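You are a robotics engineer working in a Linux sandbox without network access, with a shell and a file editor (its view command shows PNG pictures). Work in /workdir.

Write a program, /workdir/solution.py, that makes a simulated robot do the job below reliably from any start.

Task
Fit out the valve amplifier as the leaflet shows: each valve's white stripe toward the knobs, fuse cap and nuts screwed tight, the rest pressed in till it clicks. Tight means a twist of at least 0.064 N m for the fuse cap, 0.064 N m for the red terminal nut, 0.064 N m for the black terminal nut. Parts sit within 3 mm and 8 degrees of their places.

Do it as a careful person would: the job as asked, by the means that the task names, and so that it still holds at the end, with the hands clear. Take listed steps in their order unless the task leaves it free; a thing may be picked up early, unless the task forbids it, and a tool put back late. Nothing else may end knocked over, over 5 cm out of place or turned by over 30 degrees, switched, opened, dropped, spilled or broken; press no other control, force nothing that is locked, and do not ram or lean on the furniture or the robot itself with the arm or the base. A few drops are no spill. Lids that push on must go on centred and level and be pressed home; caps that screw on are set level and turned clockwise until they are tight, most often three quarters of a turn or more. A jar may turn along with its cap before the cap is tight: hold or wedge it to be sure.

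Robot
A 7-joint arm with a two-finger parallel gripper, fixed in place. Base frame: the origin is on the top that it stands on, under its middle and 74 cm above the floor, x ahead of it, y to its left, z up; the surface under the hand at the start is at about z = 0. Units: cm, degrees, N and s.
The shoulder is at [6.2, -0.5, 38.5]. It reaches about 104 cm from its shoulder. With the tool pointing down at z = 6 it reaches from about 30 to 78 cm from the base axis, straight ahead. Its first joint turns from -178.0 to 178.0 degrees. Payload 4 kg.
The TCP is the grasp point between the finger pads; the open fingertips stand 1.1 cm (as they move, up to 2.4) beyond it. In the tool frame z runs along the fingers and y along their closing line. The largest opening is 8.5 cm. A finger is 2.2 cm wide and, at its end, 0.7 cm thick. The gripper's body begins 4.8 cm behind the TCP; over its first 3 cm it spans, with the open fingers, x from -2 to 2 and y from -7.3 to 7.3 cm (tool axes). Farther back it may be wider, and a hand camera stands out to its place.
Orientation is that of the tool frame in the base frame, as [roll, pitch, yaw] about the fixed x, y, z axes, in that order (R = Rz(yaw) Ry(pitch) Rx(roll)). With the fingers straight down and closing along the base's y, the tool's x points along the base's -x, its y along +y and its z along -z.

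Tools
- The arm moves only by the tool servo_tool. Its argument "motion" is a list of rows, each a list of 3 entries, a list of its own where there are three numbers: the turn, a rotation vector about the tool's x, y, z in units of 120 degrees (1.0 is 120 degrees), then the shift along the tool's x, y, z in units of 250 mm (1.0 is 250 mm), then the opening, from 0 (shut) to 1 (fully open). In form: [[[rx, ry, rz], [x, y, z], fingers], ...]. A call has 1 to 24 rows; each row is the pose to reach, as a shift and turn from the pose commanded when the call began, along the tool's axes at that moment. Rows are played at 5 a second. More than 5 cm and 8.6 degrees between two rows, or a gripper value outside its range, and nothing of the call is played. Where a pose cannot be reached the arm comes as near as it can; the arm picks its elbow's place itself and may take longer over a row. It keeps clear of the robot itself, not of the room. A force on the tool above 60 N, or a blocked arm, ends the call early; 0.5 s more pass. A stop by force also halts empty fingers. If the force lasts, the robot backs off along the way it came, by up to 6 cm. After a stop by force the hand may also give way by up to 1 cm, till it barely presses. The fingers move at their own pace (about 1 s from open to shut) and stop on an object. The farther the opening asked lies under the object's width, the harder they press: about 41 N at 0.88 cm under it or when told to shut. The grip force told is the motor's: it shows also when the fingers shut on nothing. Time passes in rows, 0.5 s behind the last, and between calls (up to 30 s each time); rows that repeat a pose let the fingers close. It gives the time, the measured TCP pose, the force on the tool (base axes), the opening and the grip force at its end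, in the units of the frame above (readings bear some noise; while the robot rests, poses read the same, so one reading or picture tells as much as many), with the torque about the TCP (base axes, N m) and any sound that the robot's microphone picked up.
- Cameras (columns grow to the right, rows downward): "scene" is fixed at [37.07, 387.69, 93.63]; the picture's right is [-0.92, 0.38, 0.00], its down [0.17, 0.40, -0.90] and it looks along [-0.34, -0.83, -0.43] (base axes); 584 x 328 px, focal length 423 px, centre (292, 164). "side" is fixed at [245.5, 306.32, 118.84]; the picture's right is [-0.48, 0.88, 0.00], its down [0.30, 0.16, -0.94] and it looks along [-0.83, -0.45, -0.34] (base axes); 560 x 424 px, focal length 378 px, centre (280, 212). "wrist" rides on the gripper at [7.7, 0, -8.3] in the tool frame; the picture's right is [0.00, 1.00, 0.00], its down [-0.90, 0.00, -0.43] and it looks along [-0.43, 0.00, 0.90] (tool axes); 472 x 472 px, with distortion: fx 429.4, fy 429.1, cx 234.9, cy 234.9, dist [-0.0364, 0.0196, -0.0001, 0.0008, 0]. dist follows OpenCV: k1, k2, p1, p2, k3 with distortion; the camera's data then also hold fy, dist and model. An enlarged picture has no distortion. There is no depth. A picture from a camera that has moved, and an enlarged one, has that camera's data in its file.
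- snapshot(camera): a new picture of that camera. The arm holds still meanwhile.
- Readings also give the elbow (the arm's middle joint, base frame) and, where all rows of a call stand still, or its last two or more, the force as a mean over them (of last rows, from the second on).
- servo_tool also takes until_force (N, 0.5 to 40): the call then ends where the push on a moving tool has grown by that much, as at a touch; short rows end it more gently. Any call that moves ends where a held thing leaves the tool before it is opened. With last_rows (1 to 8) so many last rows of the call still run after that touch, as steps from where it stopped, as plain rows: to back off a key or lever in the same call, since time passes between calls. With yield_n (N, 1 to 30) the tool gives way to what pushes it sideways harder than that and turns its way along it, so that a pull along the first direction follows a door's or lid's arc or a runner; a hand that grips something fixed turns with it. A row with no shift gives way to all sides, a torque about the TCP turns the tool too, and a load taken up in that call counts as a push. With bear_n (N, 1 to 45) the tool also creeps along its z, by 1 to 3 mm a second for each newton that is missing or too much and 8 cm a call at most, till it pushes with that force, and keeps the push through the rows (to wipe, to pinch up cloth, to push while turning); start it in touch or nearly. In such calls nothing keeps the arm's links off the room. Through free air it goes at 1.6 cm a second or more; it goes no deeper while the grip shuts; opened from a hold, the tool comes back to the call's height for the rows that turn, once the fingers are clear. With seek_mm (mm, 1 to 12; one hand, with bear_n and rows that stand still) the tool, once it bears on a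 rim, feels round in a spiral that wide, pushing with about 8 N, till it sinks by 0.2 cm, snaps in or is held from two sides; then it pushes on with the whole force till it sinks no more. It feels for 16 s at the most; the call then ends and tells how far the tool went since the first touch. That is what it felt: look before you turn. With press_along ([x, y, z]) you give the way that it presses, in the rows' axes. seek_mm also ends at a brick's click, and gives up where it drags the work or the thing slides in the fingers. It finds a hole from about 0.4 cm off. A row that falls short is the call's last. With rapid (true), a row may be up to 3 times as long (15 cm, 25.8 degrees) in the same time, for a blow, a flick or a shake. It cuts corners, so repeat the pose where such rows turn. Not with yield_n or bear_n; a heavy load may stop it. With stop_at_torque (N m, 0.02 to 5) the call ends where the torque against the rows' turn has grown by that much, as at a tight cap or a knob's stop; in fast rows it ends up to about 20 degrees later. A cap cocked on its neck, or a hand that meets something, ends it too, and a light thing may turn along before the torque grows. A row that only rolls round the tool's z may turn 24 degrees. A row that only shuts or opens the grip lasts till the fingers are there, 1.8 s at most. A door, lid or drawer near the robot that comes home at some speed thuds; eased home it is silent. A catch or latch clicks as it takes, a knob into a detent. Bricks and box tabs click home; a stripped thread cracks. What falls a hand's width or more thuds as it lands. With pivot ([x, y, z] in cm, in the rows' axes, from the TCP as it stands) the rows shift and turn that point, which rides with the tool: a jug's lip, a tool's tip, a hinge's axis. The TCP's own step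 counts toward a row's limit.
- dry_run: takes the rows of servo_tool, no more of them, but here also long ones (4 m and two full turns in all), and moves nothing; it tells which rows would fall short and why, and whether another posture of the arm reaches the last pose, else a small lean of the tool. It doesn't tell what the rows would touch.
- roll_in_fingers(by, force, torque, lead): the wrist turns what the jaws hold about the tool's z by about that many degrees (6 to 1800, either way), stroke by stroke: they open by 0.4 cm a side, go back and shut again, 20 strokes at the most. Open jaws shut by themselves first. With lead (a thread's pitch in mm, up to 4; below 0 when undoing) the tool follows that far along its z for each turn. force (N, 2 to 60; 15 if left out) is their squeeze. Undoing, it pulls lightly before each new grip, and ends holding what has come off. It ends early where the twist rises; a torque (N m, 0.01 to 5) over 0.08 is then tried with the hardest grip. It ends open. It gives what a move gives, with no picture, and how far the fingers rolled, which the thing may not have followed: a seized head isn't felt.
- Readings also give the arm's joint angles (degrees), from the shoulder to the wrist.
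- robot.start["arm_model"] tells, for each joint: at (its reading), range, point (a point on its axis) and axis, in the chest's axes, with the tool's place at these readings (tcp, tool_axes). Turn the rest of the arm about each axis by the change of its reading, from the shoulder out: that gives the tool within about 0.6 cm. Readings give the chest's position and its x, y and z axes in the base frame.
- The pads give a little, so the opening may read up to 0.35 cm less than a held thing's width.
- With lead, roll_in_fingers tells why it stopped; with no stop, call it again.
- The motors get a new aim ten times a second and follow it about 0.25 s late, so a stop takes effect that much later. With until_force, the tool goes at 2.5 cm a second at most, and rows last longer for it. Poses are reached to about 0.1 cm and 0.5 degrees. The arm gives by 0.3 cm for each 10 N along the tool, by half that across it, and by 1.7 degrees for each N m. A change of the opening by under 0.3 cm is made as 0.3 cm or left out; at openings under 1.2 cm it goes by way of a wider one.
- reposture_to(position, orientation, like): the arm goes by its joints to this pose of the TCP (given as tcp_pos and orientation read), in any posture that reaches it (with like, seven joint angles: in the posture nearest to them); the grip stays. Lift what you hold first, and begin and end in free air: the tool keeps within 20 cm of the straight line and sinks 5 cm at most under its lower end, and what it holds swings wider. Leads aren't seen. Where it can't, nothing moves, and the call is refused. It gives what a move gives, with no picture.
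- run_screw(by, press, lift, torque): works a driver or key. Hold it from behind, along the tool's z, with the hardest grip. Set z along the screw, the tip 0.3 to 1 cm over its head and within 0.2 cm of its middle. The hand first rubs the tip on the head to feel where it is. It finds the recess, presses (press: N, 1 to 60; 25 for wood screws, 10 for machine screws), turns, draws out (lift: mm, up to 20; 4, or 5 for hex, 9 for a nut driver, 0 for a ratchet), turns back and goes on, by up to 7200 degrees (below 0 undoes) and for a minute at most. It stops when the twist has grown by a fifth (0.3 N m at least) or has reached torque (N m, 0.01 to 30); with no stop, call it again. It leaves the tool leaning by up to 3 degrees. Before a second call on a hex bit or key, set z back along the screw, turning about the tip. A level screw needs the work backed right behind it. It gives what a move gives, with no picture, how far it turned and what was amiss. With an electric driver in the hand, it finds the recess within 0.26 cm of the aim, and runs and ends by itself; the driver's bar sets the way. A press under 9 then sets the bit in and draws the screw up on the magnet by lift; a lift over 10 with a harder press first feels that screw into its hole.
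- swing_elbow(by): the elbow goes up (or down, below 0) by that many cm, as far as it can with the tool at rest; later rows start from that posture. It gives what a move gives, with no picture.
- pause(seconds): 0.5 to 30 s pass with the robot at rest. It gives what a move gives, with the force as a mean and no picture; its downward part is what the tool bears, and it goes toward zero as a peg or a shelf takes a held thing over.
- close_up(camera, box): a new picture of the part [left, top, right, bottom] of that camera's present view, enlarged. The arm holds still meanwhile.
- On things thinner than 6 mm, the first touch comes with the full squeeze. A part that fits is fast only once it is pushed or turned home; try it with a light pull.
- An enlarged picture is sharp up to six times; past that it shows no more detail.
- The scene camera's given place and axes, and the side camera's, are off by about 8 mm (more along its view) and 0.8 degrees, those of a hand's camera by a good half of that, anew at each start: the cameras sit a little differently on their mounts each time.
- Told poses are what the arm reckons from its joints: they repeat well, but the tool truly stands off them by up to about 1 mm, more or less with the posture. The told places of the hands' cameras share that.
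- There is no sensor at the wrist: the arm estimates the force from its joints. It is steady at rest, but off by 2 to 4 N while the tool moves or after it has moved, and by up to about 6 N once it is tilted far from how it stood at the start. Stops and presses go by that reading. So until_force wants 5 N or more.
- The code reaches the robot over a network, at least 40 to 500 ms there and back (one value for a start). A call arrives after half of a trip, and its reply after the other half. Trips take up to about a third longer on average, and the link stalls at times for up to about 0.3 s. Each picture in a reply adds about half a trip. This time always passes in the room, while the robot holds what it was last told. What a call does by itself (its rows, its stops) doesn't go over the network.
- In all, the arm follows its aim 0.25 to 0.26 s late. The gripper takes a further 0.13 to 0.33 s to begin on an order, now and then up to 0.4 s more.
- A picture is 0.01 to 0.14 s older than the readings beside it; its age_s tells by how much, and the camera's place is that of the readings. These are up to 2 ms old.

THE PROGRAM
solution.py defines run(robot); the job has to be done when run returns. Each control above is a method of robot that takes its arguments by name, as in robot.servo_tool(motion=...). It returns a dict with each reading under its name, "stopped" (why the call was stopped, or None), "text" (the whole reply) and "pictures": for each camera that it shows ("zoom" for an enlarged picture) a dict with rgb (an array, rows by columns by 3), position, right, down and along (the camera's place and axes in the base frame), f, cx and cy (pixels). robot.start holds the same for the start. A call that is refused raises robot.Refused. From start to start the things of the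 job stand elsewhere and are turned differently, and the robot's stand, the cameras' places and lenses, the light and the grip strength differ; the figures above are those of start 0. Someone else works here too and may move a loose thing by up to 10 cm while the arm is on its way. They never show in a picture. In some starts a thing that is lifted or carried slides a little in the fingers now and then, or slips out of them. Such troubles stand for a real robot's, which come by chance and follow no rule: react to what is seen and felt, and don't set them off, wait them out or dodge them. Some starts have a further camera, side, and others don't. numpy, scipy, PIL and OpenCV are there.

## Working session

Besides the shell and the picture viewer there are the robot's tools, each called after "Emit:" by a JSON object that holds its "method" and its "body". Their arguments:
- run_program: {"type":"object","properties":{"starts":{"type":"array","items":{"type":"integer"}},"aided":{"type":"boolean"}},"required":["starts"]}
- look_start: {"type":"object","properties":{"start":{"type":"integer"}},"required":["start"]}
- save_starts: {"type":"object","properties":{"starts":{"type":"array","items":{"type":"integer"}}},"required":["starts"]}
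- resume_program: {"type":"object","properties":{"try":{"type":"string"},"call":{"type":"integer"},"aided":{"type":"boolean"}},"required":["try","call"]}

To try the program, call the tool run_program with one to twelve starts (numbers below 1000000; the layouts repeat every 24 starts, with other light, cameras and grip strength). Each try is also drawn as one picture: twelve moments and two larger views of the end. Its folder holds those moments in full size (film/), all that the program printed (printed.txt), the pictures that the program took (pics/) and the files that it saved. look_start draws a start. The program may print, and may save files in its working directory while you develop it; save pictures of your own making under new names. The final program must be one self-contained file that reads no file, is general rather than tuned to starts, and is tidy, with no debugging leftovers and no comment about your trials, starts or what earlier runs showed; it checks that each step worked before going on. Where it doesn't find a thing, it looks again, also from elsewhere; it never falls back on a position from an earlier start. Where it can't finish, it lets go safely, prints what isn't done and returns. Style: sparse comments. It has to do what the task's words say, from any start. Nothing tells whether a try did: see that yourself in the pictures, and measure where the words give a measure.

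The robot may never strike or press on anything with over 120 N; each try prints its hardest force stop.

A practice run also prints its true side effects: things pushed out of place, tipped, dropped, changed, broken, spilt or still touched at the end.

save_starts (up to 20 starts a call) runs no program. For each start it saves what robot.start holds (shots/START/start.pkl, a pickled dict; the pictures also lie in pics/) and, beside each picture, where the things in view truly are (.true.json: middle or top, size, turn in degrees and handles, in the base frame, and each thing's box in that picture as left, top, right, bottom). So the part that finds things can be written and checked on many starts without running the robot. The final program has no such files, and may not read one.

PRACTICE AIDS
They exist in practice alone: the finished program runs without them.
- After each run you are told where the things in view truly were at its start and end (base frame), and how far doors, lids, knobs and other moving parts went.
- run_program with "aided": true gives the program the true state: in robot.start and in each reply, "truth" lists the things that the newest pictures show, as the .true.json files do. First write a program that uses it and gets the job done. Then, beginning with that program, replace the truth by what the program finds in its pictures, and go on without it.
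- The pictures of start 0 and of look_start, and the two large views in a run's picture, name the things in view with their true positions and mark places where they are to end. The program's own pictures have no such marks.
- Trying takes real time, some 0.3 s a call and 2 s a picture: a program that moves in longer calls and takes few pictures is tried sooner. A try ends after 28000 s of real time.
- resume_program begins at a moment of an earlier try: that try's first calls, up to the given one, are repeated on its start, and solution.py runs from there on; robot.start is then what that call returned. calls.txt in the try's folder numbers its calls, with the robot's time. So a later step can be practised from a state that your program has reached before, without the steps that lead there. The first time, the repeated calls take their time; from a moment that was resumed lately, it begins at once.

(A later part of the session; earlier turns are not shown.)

View /workdir/pics/t.png

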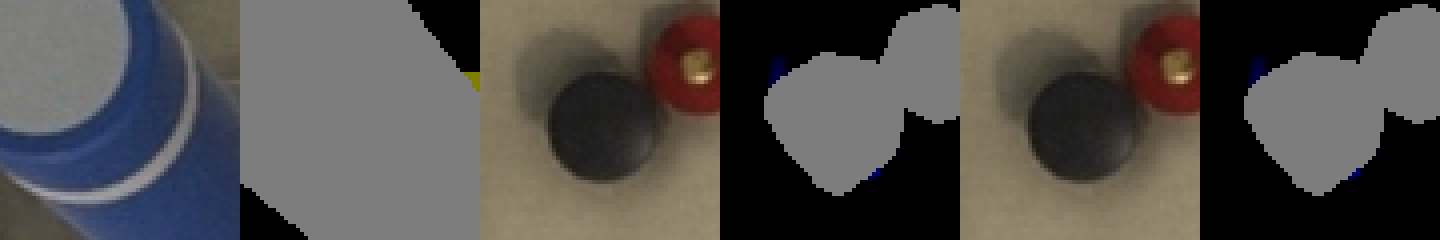

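```bash
cd /workdir; ls; wc -l src/*.py; cat src/00_head.py src/10_geom.py src/20_model.py src/22_kinds.py
```

```text
dev
pics
runs
shots
solution.py
src
src_040
start0
    29 src/00_head.py
   233 src/10_geom.py
    80 src/20_model.py
   142 src/22_kinds.py
   171 src/30_view.py
   350 src/40_arm.py
   202 src/50_world.py
   187 src/60_find.py
   176 src/62_look.py
    61 src/64_grip.py
   198 src/65_plan.py
   319 src/70_handle.py
   186 src/80_job.py
  2334 total
"""Fits out the valve amplifier. Lengths are in cm, angles in degrees, poses are 4x4 matrices."""
from collections import Counter, namedtuple
from contextlib import suppress
from functools import cache, cached_property
from itertools import islice, product

import cv2
import numpy as np
from scipy.ndimage import distance_transform_edt, map_coordinates
from scipy.optimize import least_squares
from scipy.spatial.transform import Rotation

EX, EY, EZ = np.eye(3)


class Trouble(Exception):
    """A step went wrong; the caller looks again and retries."""


class Blocked(Trouble):
    """There is no way to make a move."""


class Shifted(Trouble):
    """The amplifier isn't where it was."""


class Missing(Trouble):
    """A thing is nowhere to be seen."""
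# ---------------------------------------------------------------- geometry

def norm(v):
    return np.linalg.norm(v, axis=-1)


def unit(v):
    return v / np.maximum(norm(v), 1e-9)[..., None]


def wrap(a):
    return (a + 180) % 360 - 180


def pinch(gap, reach):
    """A cost that grows from 0 to 1 as a gap shrinks from reach to nothing."""
    return np.maximum(1 - gap / reach, 0) ** 2


def heading(v):
    return np.degrees(np.arctan2(v[..., 1], v[..., 0]))


def angle(a, b):
    return np.degrees(np.arccos(np.clip((unit(a) * unit(b)).sum(-1), -1, 1)))


def rot(axis, deg):
    x, y, z = axis
    K = np.array([[0, -z, y], [z, 0, -x], [-y, x, 0]])
    t = np.radians(np.asarray(deg, float))[..., None, None]
    return np.eye(3) + np.sin(t) * K + (1 - np.cos(t)) * (K @ K)


def frame(p=(0, 0, 0), R=np.eye(3)):
    p = np.asarray(p, float)
    T = np.zeros(np.broadcast_shapes(p.shape[:-1], R.shape[:-2]) + (4, 4))
    T[..., :3, :3], T[..., :3, 3], T[..., 3, 3] = R, p, 1
    return T


def turn(axis, deg):
    return frame(R=rot(axis, deg))


def twist(x):
    return frame(x[:3], Rotation.from_rotvec(x[3:6], degrees=True).as_matrix())


def rotvec(R):
    return Rotation.from_matrix(R).as_rotvec(degrees=True)


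def euler(R):
    roll = heading(R[2, :0:-1])
    rest = R @ rot(EX, -roll)
    return [float(a) for a in (roll, heading(rest[2, ::-2] * [1, -1]), wrap(heading(rest[:, 1]) - 90))]


inv = np.linalg.inv


def apply(T, P):
    P = np.asarray(P, float)
    if P.ndim == 1:
        return T[..., :3, :3] @ P + T[..., :3, 3]
    return P @ np.swapaxes(T[..., :3, :3], -1, -2) + T[..., None, :3, 3]


def spaced(a, b, step):
    return np.linspace(a, b, int(np.ceil(np.linalg.norm(np.subtract(b, a)) / step)) + 1)


def lattice(xs, ys, z=0.):
    return np.stack(np.broadcast_arrays(*np.meshgrid(xs, ys), z), -1).astype(float)


def circle(r, z, n):
    t = np.arange(n) * 2 * np.pi / n
    return np.stack([r * np.cos(t), r * np.sin(t), np.full(n, float(z))], 1)


class Round:
    """A solid of revolution, as (z, r) from the bottom up; rims are the circles that show as edges."""

    def __init__(self, profile, colour=None, rims=None, at=(0, 0), sides=True):
        self.z, self.r = np.array(profile, float).T
        self.colour, self.at, self.sides = colour, np.array([*at, 0.]), sides
        self.rims = [profile[0], profile[-1]] if rims is None else rims
        self.centre = self.at + EZ * (self.z[0] + self.z[-1]) / 2
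        self.extent = np.array([self.r.max(), self.r.max(), (self.z[-1] - self.z[0]) / 2])

    def distance(self, P):
        z = P[..., 2]
        a = np.hypot(P[..., 0] - self.at[0], P[..., 1] - self.at[1]) - np.interp(z, self.z, self.r)
        b = np.maximum(self.z[0] - z, z - self.z[-1])
        return np.minimum(np.maximum(a, b), 0) + np.hypot(np.maximum(a, 0), np.maximum(b, 0))

    def skin(self, step):
        """Surface points with their normals and areas."""
        line = np.array([(self.z[0], 0), *zip(self.z, self.r), (self.z[-1], 0)])
        P, N, A = [], [], []
        for a, b in zip(line, line[1:]):
            cuts = spaced(a, b, step)
            dz, dr = unit(b - a)
            for z, r in (cuts[1:] + cuts[:-1]) / 2:
                n = max(3, int(2 * np.pi * r / step))
                P.append(circle(r, z, n))
                N.append(circle(dz, -dr, n))
                A.append(np.full(n, 2 * np.pi * r / n * norm(b - a) / (len(cuts) - 1)))
        return np.vstack(P) + self.at, np.vstack(N), np.hstack(A)

    def hull(self, step):
        z = np.union1d(spaced(self.z[0], self.z[-1], step), [self.z[self.r.argmax()]])
        return np.vstack([circle(r, h, max(6, int(2 * np.pi * r / step) // 4 * 4 + 4))
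                          for h, r in zip(z, np.interp(z, self.z, self.r))]) + self.at

    def edges(self, eye, step):
        """Points and tangents of the rims and of the outline seen from eye."""
        P, D = [np.zeros((0, 3))], [np.zeros((0, 3))]
        for z, r in self.rims:
            ring = circle(r, z, max(8, int(2 * np.pi * r / step)))
            P.append(ring)
            D.append(unit(np.cross(EZ, ring)))
        eye = eye - self.at
        for k in range(len(self.z) - 1 if self.sides else 0):
            dz, dr = self.z[k + 1] - self.z[k], self.r[k + 1] - self.r[k]
            c = (self.r[k] + dr / dz * (eye[2] - self.z[k])) / max(norm(eye[:2]), 1e-6)
            if abs(c) < 1 and dz > step:
                for side in (-1, 1):
                    out = rot(EZ, heading(eye) + side * np.degrees(np.arccos(c)))[:, 0]
                    cuts = spaced(out * self.r[k] + EZ * self.z[k], out * self.r[k + 1] + EZ * self.z[k + 1], step)
                    P.append((cuts[1:] + cuts[:-1]) / 2)
                    D.append(unit(np.diff(cuts, axis=0)))
        return np.vstack(P) + self.at, np.vstack(D)


class Block:
    """A box between two corners, in the frame T; its edges are rounded by bevel."""

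    def __init__(self, low, high, colour=None, T=np.eye(4), bevel=0.):
        self.half = np.abs(np.subtract(high, low)) / 2
        self.T = T @ frame(np.add(low, high) / 2)
        self.colour, self.bevel = colour, bevel
        self.centre, self.extent = self.T[:3, 3], np.abs(self.T[:3, :3]) @ self.half

    def distance(self, P):
        d = np.abs((P - self.centre) @ self.T[:3, :3]) - self.half + self.bevel
        return np.minimum(d.max(-1), 0) + norm(np.maximum(d, 0)) - self.bevel

    def _grid(self, axes):
        return np.stack(np.meshgrid(*axes, indexing="ij"), -1).reshape(-1, 3)

    def skin(self, step):
        cuts = [spaced(-h, h, step) for h in self.half]
        P, N, A = [], [], []
        for k in range(3):
            for side in (-1, 1):
                face = self._grid([[side * self.half[k]] if j == k else (c[1:] + c[:-1]) / 2
                                   for j, c in enumerate(cuts)])
                P.append(face)
                N.append(np.tile(side * self.T[:3, k], (len(face), 1)))
                A.append(np.full(len(face), 4 * self.half.prod() / self.half[k] / len(face)))
        return apply(self.T, np.vstack(P)), np.vstack(N), np.hstack(A)

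    def hull(self, step):
        P = self._grid([spaced(-h, h, step) for h in self.half])
        return apply(self.T, P[(np.abs(P) > self.half - 1e-6).any(1)])

    def hit(self, eye, rays):
        """How many times each ray's length it is from eye to the box."""
        eye, rays = apply(inv(self.T), eye), rays @ self.T[:3, :3] + 1e-9
        a, b = (-self.half - eye) / rays, (self.half - eye) / rays
        near, far = np.minimum(a, b).max(-1), np.maximum(a, b).min(-1)
        return np.where((near < far) & (near > 0), near, np.inf)

    def edges(self, eye, step):
        eye = apply(inv(self.T), eye)
        core = self.half - self.bevel
        P, D = [], []
        for k, along in enumerate(np.eye(3)):
            for corner in self._grid([[0] if j == k else [-1, 1] for j in range(3)]):
                facing = ((eye - corner * self.half) * corner > 0).sum()
                out = unit(np.cross(along, eye - corner * core)) if facing == 1 else unit(corner)
                cuts = spaced(-core[k], core[k], step)
                mid = (cuts[1:] + cuts[:-1])[:, None] / 2
                P.append(corner * core + out * np.sign(out @ corner) * self.bevel + mid * along)
                D.append(np.tile(self.T[:3, k], (len(mid), 1)))
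        return apply(self.T, np.vstack(P)), np.vstack(D)


def within(P, centre, extent):
    """The indices of the points that are inside a box."""
    k = np.nonzero(np.abs(P[:, 2] - centre[2]) < extent[2])[0]
    for j in (0, 1):
        k = k[np.abs(P[k, j] - centre[j]) < extent[j]]
    return k


class Body:
    """Solids that move as one."""

    def __init__(self, solids, pose=np.eye(4)):
        self.solids, self.pose = solids, pose
        corners = np.array([s.centre + side * s.extent for s in solids for side in (-1, 1)] or [EZ])
        self.centre, self.extent = (corners.max(0) + corners.min(0)) / 2, np.ptp(corners, axis=0) / 2

    def distance(self, P, reach=3.):
        """How far the points are from the body; anything beyond reach reads as reach."""
        flat = P.reshape(-1, 3)
        d = np.full(len(flat), reach, float)
        close = within(flat, apply(self.pose, self.centre), np.abs(self.pose[:3, :3]) @ self.extent + reach)
        if len(close):
            L = apply(inv(self.pose), flat[close])
            for s in self.solids:
                near = within(L, s.centre, s.extent + reach)
                if len(near):
                    d[close[near]] = np.minimum(d[close[near]], s.distance(L[near]))
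        return d.reshape(P.shape[:-1])


def hidden(P, eye, bodies):
    """Which of the points are out of sight from eye."""
    way = np.r_[np.arange(.15, 2, .15), np.arange(2, norm(eye - P).max(), .5)]
    rays = P[:, None] + np.minimum(way, norm(eye - P)[:, None] - 2)[..., None] * unit(eye - P)[:, None]
    lost = np.zeros(len(P), bool)
    for body in bodies:
        if not lost.all():
            opaque = Body([s for s in body.solids if s.colour != "glass"], body.pose)
            lost[~lost] = opaque.distance(rays[~lost], .1).min(1) < -.035
    return lost


# ---------------------------------------------------------------- the hand, the amplifier and its parts

OPEN = 8.5


def tip(opening):
    """How far the fingertips stand beyond the TCP."""
    return np.sqrt(5.71 ** 2 - (opening / 2 - .49) ** 2) - 3.25


def bar(a, b, half, wide):
    """A link of a finger between two points (y, z)."""
    along = np.subtract(b, a)
    return Block((-wide, -.6 * half, -half), (wide, norm(along) + .6 * half, half), T=frame((0, *a), rot(EX, heading(along))))


@cache
def finger_solids(opening):
    """The two pads, then the links behind them."""
    y, z = opening / 2, tip(opening)
    crank = (3.06, -8.4) + 3.21 * rot(EZ, 30 - np.degrees(np.arcsin((y - .49) / 5.71)))[:2, 0]
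    links = [((y + .85, z - 2.4), (y + 2.55, z - 5.1), .55, 1.35), ((y + 2.55, z - 5.1), crank, .55, 1.35),
             (crank, (3.06, -8.4), .65, 1.35), ((y + .75, z - 4.45), (1.32, -7.8), .55, 1.95)]
    return [Block((-1.1, side * y, z), (1.1, side * (y + .78), z - 3.75)) for side in (-1, 1)] + [
        bar(np.multiply(a, (side, 1)), np.multiply(b, (side, 1)), *size) for a, b, *size in links for side in (-1, 1)]


WRIST = [Block((-2, -3.8, -10.5), (2, 3.8, -6)), Round([(-28, 4), (-10, 4), (-7.8, 3.6)]),
         Block((-5.6, -2, -12.5), (-3, 2, -8.5)), Block((3.5, -1.3, -12), (9.7, 1.3, -7.8)),
         Block((3, -4.6, -16.5), (7.7, 4.6, -13.5))]


@cache
def hand_balls(opening):
    """Points on the hand, and the room that each of them needs."""
    fingers = finger_solids(opening)
    shells = [(s.hull(.6), .1) for s in fingers[:2]] + [(s.hull(1.2), .2) for s in fingers[2:]]
    shells += [(s.hull(2), .5) for s in WRIST]
    P = np.vstack([p for p, _ in shells])
    outside = Body(fingers + WRIST).distance(P) > -.1
    return P[outside], np.hstack([np.full(len(p), r) for p, r in shells])[outside]


# The robot's plate, foot and column, and the mast with its head.
STAND = Body([Block((-9.2, -13.2, 6.8), (12.2, 22.2, 10.2)), Round([(0, 11.2), (3.5, 11.2), (7, 10.3)]),
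              Round([(10, 5), (44, 5.5)], at=(6, 0)), Round([(10, 4.5), (12, 4.5), (12.1, 3), (90, 3)], at=(-6, 17.5)),
              Block((-8, 12, 82), (2, 23, 90))])
NOOKS = np.array([(9, -9, 1), (9, 11, 1), (6, 18, 1), (-6, -11, 1), (-3, 17, 1)], float)


def overhang(P):
    """How far the points are under the robot's plate."""
    plate = STAND.solids[0]
    return (plate.half - np.abs(P - plate.centre))[..., :2].min(-1)


# The amplifier's frame has x to the right and y toward the back; the knobs are at -y.
DECK, FRONT = 5.6, -6.8
SOCKETS = [(6.6 * k, -.4) for k in range(-2, 3)]
RINGS, CORES = [(-4, 6.2), (4, 6.2)], [(-12.5, 6.2), (12.5, 6.2)]
HOLES = np.array([(x + side * dx, y + dy, 7) for x, y in SOCKETS for side in (-1, 1)
                  for dx, dy in ((.557, .586), (.595, -.572))])


def post(x, *steps):
    return [Round([(DECK, r), (z, r)], at=(x, FRONT), rims=[(z, r)]) for z, r in steps]


CHASSIS = [Block((-17, -10, 0), (17, 10, DECK), bevel=.1),
           *[Block((x - 2.45, y - 2.65, 5), (x + 2.45, y + 2.65, 10.6), bevel=.15) for x, y in CORES],
           *[Round([(DECK, 1.75), (7, 1.75)], at=at) for at in SOCKETS],
           *[Round([(DECK, 2.15), (6.9, 2.15)], at=at, rims=[(DECK, 2.15), (6.9, 2.15), (6.9, 1.8)]) for at in RINGS],
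           *post(-14, (7.1, .85), (7.8, .6)), *post(-9.2, (5.9, .9), (6.7, .5)),
           *post(-3.3, (6.95, .3)), *post(3, (6.95, .3)),
           *post(9, (6.1, .875), (7.2, .275)), *post(13.8, (6.1, .875), (7.2, .275))]
*PITS, FUSE_PIT = np.array([(x, y, 0) for x in (-6.8, 0, 6.8) for y in (3.6, -3.6)])
HOLDER = [Block((-9.3, -6.1, 0), (9.3, 6.1, 1.6)),
          *[Round([(1, 1.03), (1.6, 1.03)], at=at[:2], rims=[(1.6, 1.03)], sides=False) for at in PITS]]
SLOPE = frame((0, -9.67, .5), rot(EX, 60))
LEAFLET = [Block((-21, 0, -.2), (21, 30, 0), T=SLOPE), Block((-21, 0, -16), (21, 30, -.2), T=SLOPE)]
# Brightness, red over green and green over blue, as logarithms beside the bench's wood:
# means and spreads, in full light and, where that differs, in shadow or on an upright side.
SHADES = {"red": [((-.7, .76, -.22), (.35, .17, .08)), ((-1.2, .8, -.03), (.3, .14, .11))],
          "blue": [((-.45, -.52, -.77), (.4, .14, .13))],
          "green": [((0, -.88, .24), (.35, .2, .15))],
          "brown": [((-.65, .14, -.26), (.25, .09, .055)), ((-.65, .24, -.28), (.2, .06, .05)), ((-1.25, .32, -.06), (.35, .08, .11))],
          "grey": [((-.35, -.2, -.34), (.13, .045, .05)), ((-.96, -.12, -.26), (.22, .045, .06))],
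          "black": [((-.85, -.16, -.28), (.22, .06, .07)), ((-1.35, -.03, -.12), (.2, .07, .1))],
          "silver": [((.3, -.19, -.31), (.33, .045, .055))],
          "glass": [((-.12, -.17, -.27), (.25, .045, .06))],
          "dark": [((-1.5, -.13, -.3), (.5, .07, .08)), ((-1.1, -.02, -.03), (.35, .06, .09))],
          "deck": [((.45, -.12, -.15), (.4, .035, .04))],
          "wood": [((-.1, .01, .01), (.4, .04, .045))]}
COLOURS = list(SHADES)
COLOURLESS = np.isin(COLOURS, ("grey", "black", "silver", "glass", "dark"))


class Skin:
    """The painted outside of some solids, as points. Shiny sides mirror the bench."""

    def __init__(self, solids, step, shiny=False):
        patches = [(*s.skin(step), s.colour) for s in solids if s.colour]
        P, N, A = (np.concatenate([patch[k] for patch in patches]) for k in range(3))
        paint = np.hstack([[COLOURS.index(patch[3])] * len(patch[0]) for patch in patches])
        bare = Body(solids).distance(P + .005 * N) > 0
        self.points, self.normals, self.paint, self.shiny = P[bare], N[bare], paint[bare], shiny
        self.area, self.middle = A[bare].sum(), P.mean(0)
        self.weights = A[bare]


class Kind:
    """A sort of part. Its frame has z up its axis from the bottom; a valve's stripe is at -y.

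    holds are the heights on the axis to grip it at, the best first; home is the height of its bottom when it is
    fitted, and entry the height at which it can first touch its seat. thread is the length and the pitch of its
    thread. Lying down, its top is raised by lean. If its bottom is hollow, mouth tells at which shares of its
    width it shows the hollow and the rim round that, and how much darker the hollow is at least.
    """

    def __init__(self, name, solids, holds, home, entry, thread=None, keyed=False, shiny=False, lean=0, paint=None, mouth=None):
        self.name, self.solids, self.holds, self.home, self.entry = name, solids, holds, home, entry
        self.thread, self.keyed, self.lean, self.round = thread, keyed, lean, isinstance(solids[0], Round)
        self.mouth, self.hull = mouth, np.vstack([s.hull(.8) for s in solids])
        self.height, self.radius = self.hull[:, 2].max(), norm(self.hull[:, :2]).max()
        self.colours = sorted({s.colour for s in paint or solids} - {None})
        self.skin = Skin(paint or solids, np.clip(self.radius / 3, .2, .9), shiny)
        self.spins = np.arange(0, 360, 18 if keyed else 15 if self.round else 180)

    def rest(self, tilt):
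        """Its pose on a level top: upright (0), lying with its top toward x (90) or upside down (180)."""
        T = turn(EY, tilt - self.lean * (tilt == 90)) @ frame(-self.solids[0].centre)
        return frame(-EZ * apply(T, self.hull)[:, 2].min()) @ T

    def width(self, height, spin):
        if self.round:
            return 2 * max(np.interp(height, s.z, s.r, 0, 0) for s in self.solids)
        return 2 * self.solids[0].half[0 if spin else 1]


def valve(name, colour, base, lean, glass):
    solids = [Round([(1.2, base), (3.6, base)], colour), Round(glass, "glass", rims=[]),
              Round([(0, .95), (1.2, .95)], rims=[], sides=False)]
    (top, _), widest = glass[-1], glass[1][1]
    inside = [Round([(3.6, base), (3.7, base)]), Round([(4.6, .45 * widest), (.55 * top + 2.7, .45 * widest)], "glass"),
              Round([(top - .7, .65 * widest), (top - .2, .5 * widest)], "silver")]
    return Kind(name, solids, [(glass[1][0] + glass[2][0]) / 2, 2.4], 5.95, 7, keyed=True, lean=lean, paint=solids[:1] + inside)


def knob(name, r, disc, top):
    return Kind(name, [Round([(0, r), (top - .13, r)], "brown"), Round([(1.6, disc), (top, disc)], "silver", [(top, disc)])],
                [1], 5.9, 6.95, mouth=(.09, .5, .45))


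def domed(name, colour, r, rim, top, home, entry, thread=None):
    solids = [Round([(0, r), (rim, r), (top, .4 * r)], colour, [(0, r), (rim, r)])]
    return Kind(name, solids, [rim * .6], home, entry, thread, mouth=(.14, .82, .45))


COVER = Kind("transformer cover", [Block((-2.8, -3, 0), (2.8, 3, 5.8), "brown", bevel=.2)], [3.8, 4.6, 2.6], DECK, 10.6,
             shiny=True, mouth=(.6, .955, .85))
CAPACITOR = Kind("capacitor", [Round([(0, 1.75), (6.2, 1.75)], "blue"), Round([(4.7, 1.76), (5.1, 1.76)], "silver"),
                               Round([(6.1, 1.55), (6.21, 1.55)], "silver", rims=[])], [4, 3, 5], DECK, 6.9)
FUSE = Kind("fuse", [Round([(0, .3), (3.2, .3)], "silver")], [2.75, 1.6], 5.8, 7.8)
CAP = domed("fuse cap", "grey", 1.1, 2.165, 2.3, 7.15, 9, (.45, .15))
RED = domed("red terminal nut", "red", .945, 1.55, 1.7, 6.22, 7.2, (.48, .08))
BLACK = domed("black terminal nut", "black", .945, 1.55, 1.7, 6.22, 7.2, (.48, .08))
LENS = domed("lamp lens", "green", .9, 1.07, 1.5, 6.05, 6.7)
VOLUME, TONE = knob("large knob", 1.69, 1.106, 1.83), knob("small knob", 1.19, .786, 1.79)
SMALL = valve("small valve", "red", 1.45, -1, [(3.6, 1.35), (5.4, 1.42), (6.2, 1.42), (7.7, 1.2), (8.3, .6), (8.4, .2)])
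MEDIUM = valve("medium valve", "blue", 1.55, 2, [(3.6, 1.45), (5.9, 1.87), (7, 1.87), (9.1, 1.57), (9.8, .9), (10, .3)])
LARGE = valve("large valve", "brown", 1.65, 4.5,
              [(3.6, 1.55), (6.9, 2.22), (8.2, 2.22), (10.7, 1.85), (11.5, 1.05), (11.7, .3)])
CAN = [Round([(0, 2.05), (9.8, 2.05)], "silver"), Round([(9.7, 1.2), (9.81, 1.2)], "dark"), Round([(-.01, 1.8), (.1, 1.8)], "dark")]
SHIELD = Kind("valve shield", CAN[:1], [7.2, 5, 8.5, 2.6], DECK, 14.4, shiny=True, paint=CAN, mouth=(.74, .95, .42))
LOOKALIKES = {CAP: BLACK, BLACK: CAP, VOLUME: TONE, TONE: VOLUME}

# The leaflet's order.
STEPS = [(COVER, CORES[0]), (COVER, CORES[1]), (CAPACITOR, RINGS[0]), (CAPACITOR, RINGS[1]),
         (FUSE, (-14, FRONT)), (CAP, (-14, FRONT)), (RED, (9, FRONT)), (BLACK, (13.8, FRONT)),
         (LENS, (-9.2, FRONT)), (VOLUME, (-3.3, FRONT)), (TONE, (3, FRONT)),
         (SMALL, SOCKETS[0]), (SMALL, SOCKETS[4]), (SHIELD, SOCKETS[0]), (SHIELD, SOCKETS[4]),
         (MEDIUM, SOCKETS[2]), (LARGE, SOCKETS[1]), (LARGE, SOCKETS[3])]
KINDS = list(dict.fromkeys(kind for kind, _ in STEPS))


class Part(Body):
    """A part where it was last seen.

    keyed tells that a valve's turn about its axis is known, seat where it has been put, and fast that it holds there.
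    """

    def __init__(self, kind, pose, score=0.):
        super().__init__(kind.solids, pose)
        self.kind, self.score = kind, score
        self.keyed = self.checked = self.fast = False
        self.seat = self.grasp = self.width = self.imprint = None

    @property
    def middle(self):
        return apply(self.pose, EZ * self.kind.height / 2)

    @property
    def tilt(self):
        return angle(self.pose[:3, 2], EZ)

    @property
    def lying(self):
        return 45 < self.tilt < 135

    @property
    def bottom(self):
        return apply(self.pose, self.kind.hull)[:, 2].min()

    def levelled(self):
        """Its nearest pose in which it could rest on a level top, at the same middle."""
        up = self.pose[2, :3]
        if self.kind.round and self.lying:
            level = unit(up * [1, 1, 0]) + EZ * np.tan(np.radians(self.kind.lean))
        else:
            level = np.sign(up) * (np.abs(up) == np.abs(up).max())
        R = self.pose[:3, :3] @ Rotation.align_vectors([up], [level])[0].as_matrix()
        return frame(self.middle, R) @ frame(-EZ * self.kind.height / 2)
```

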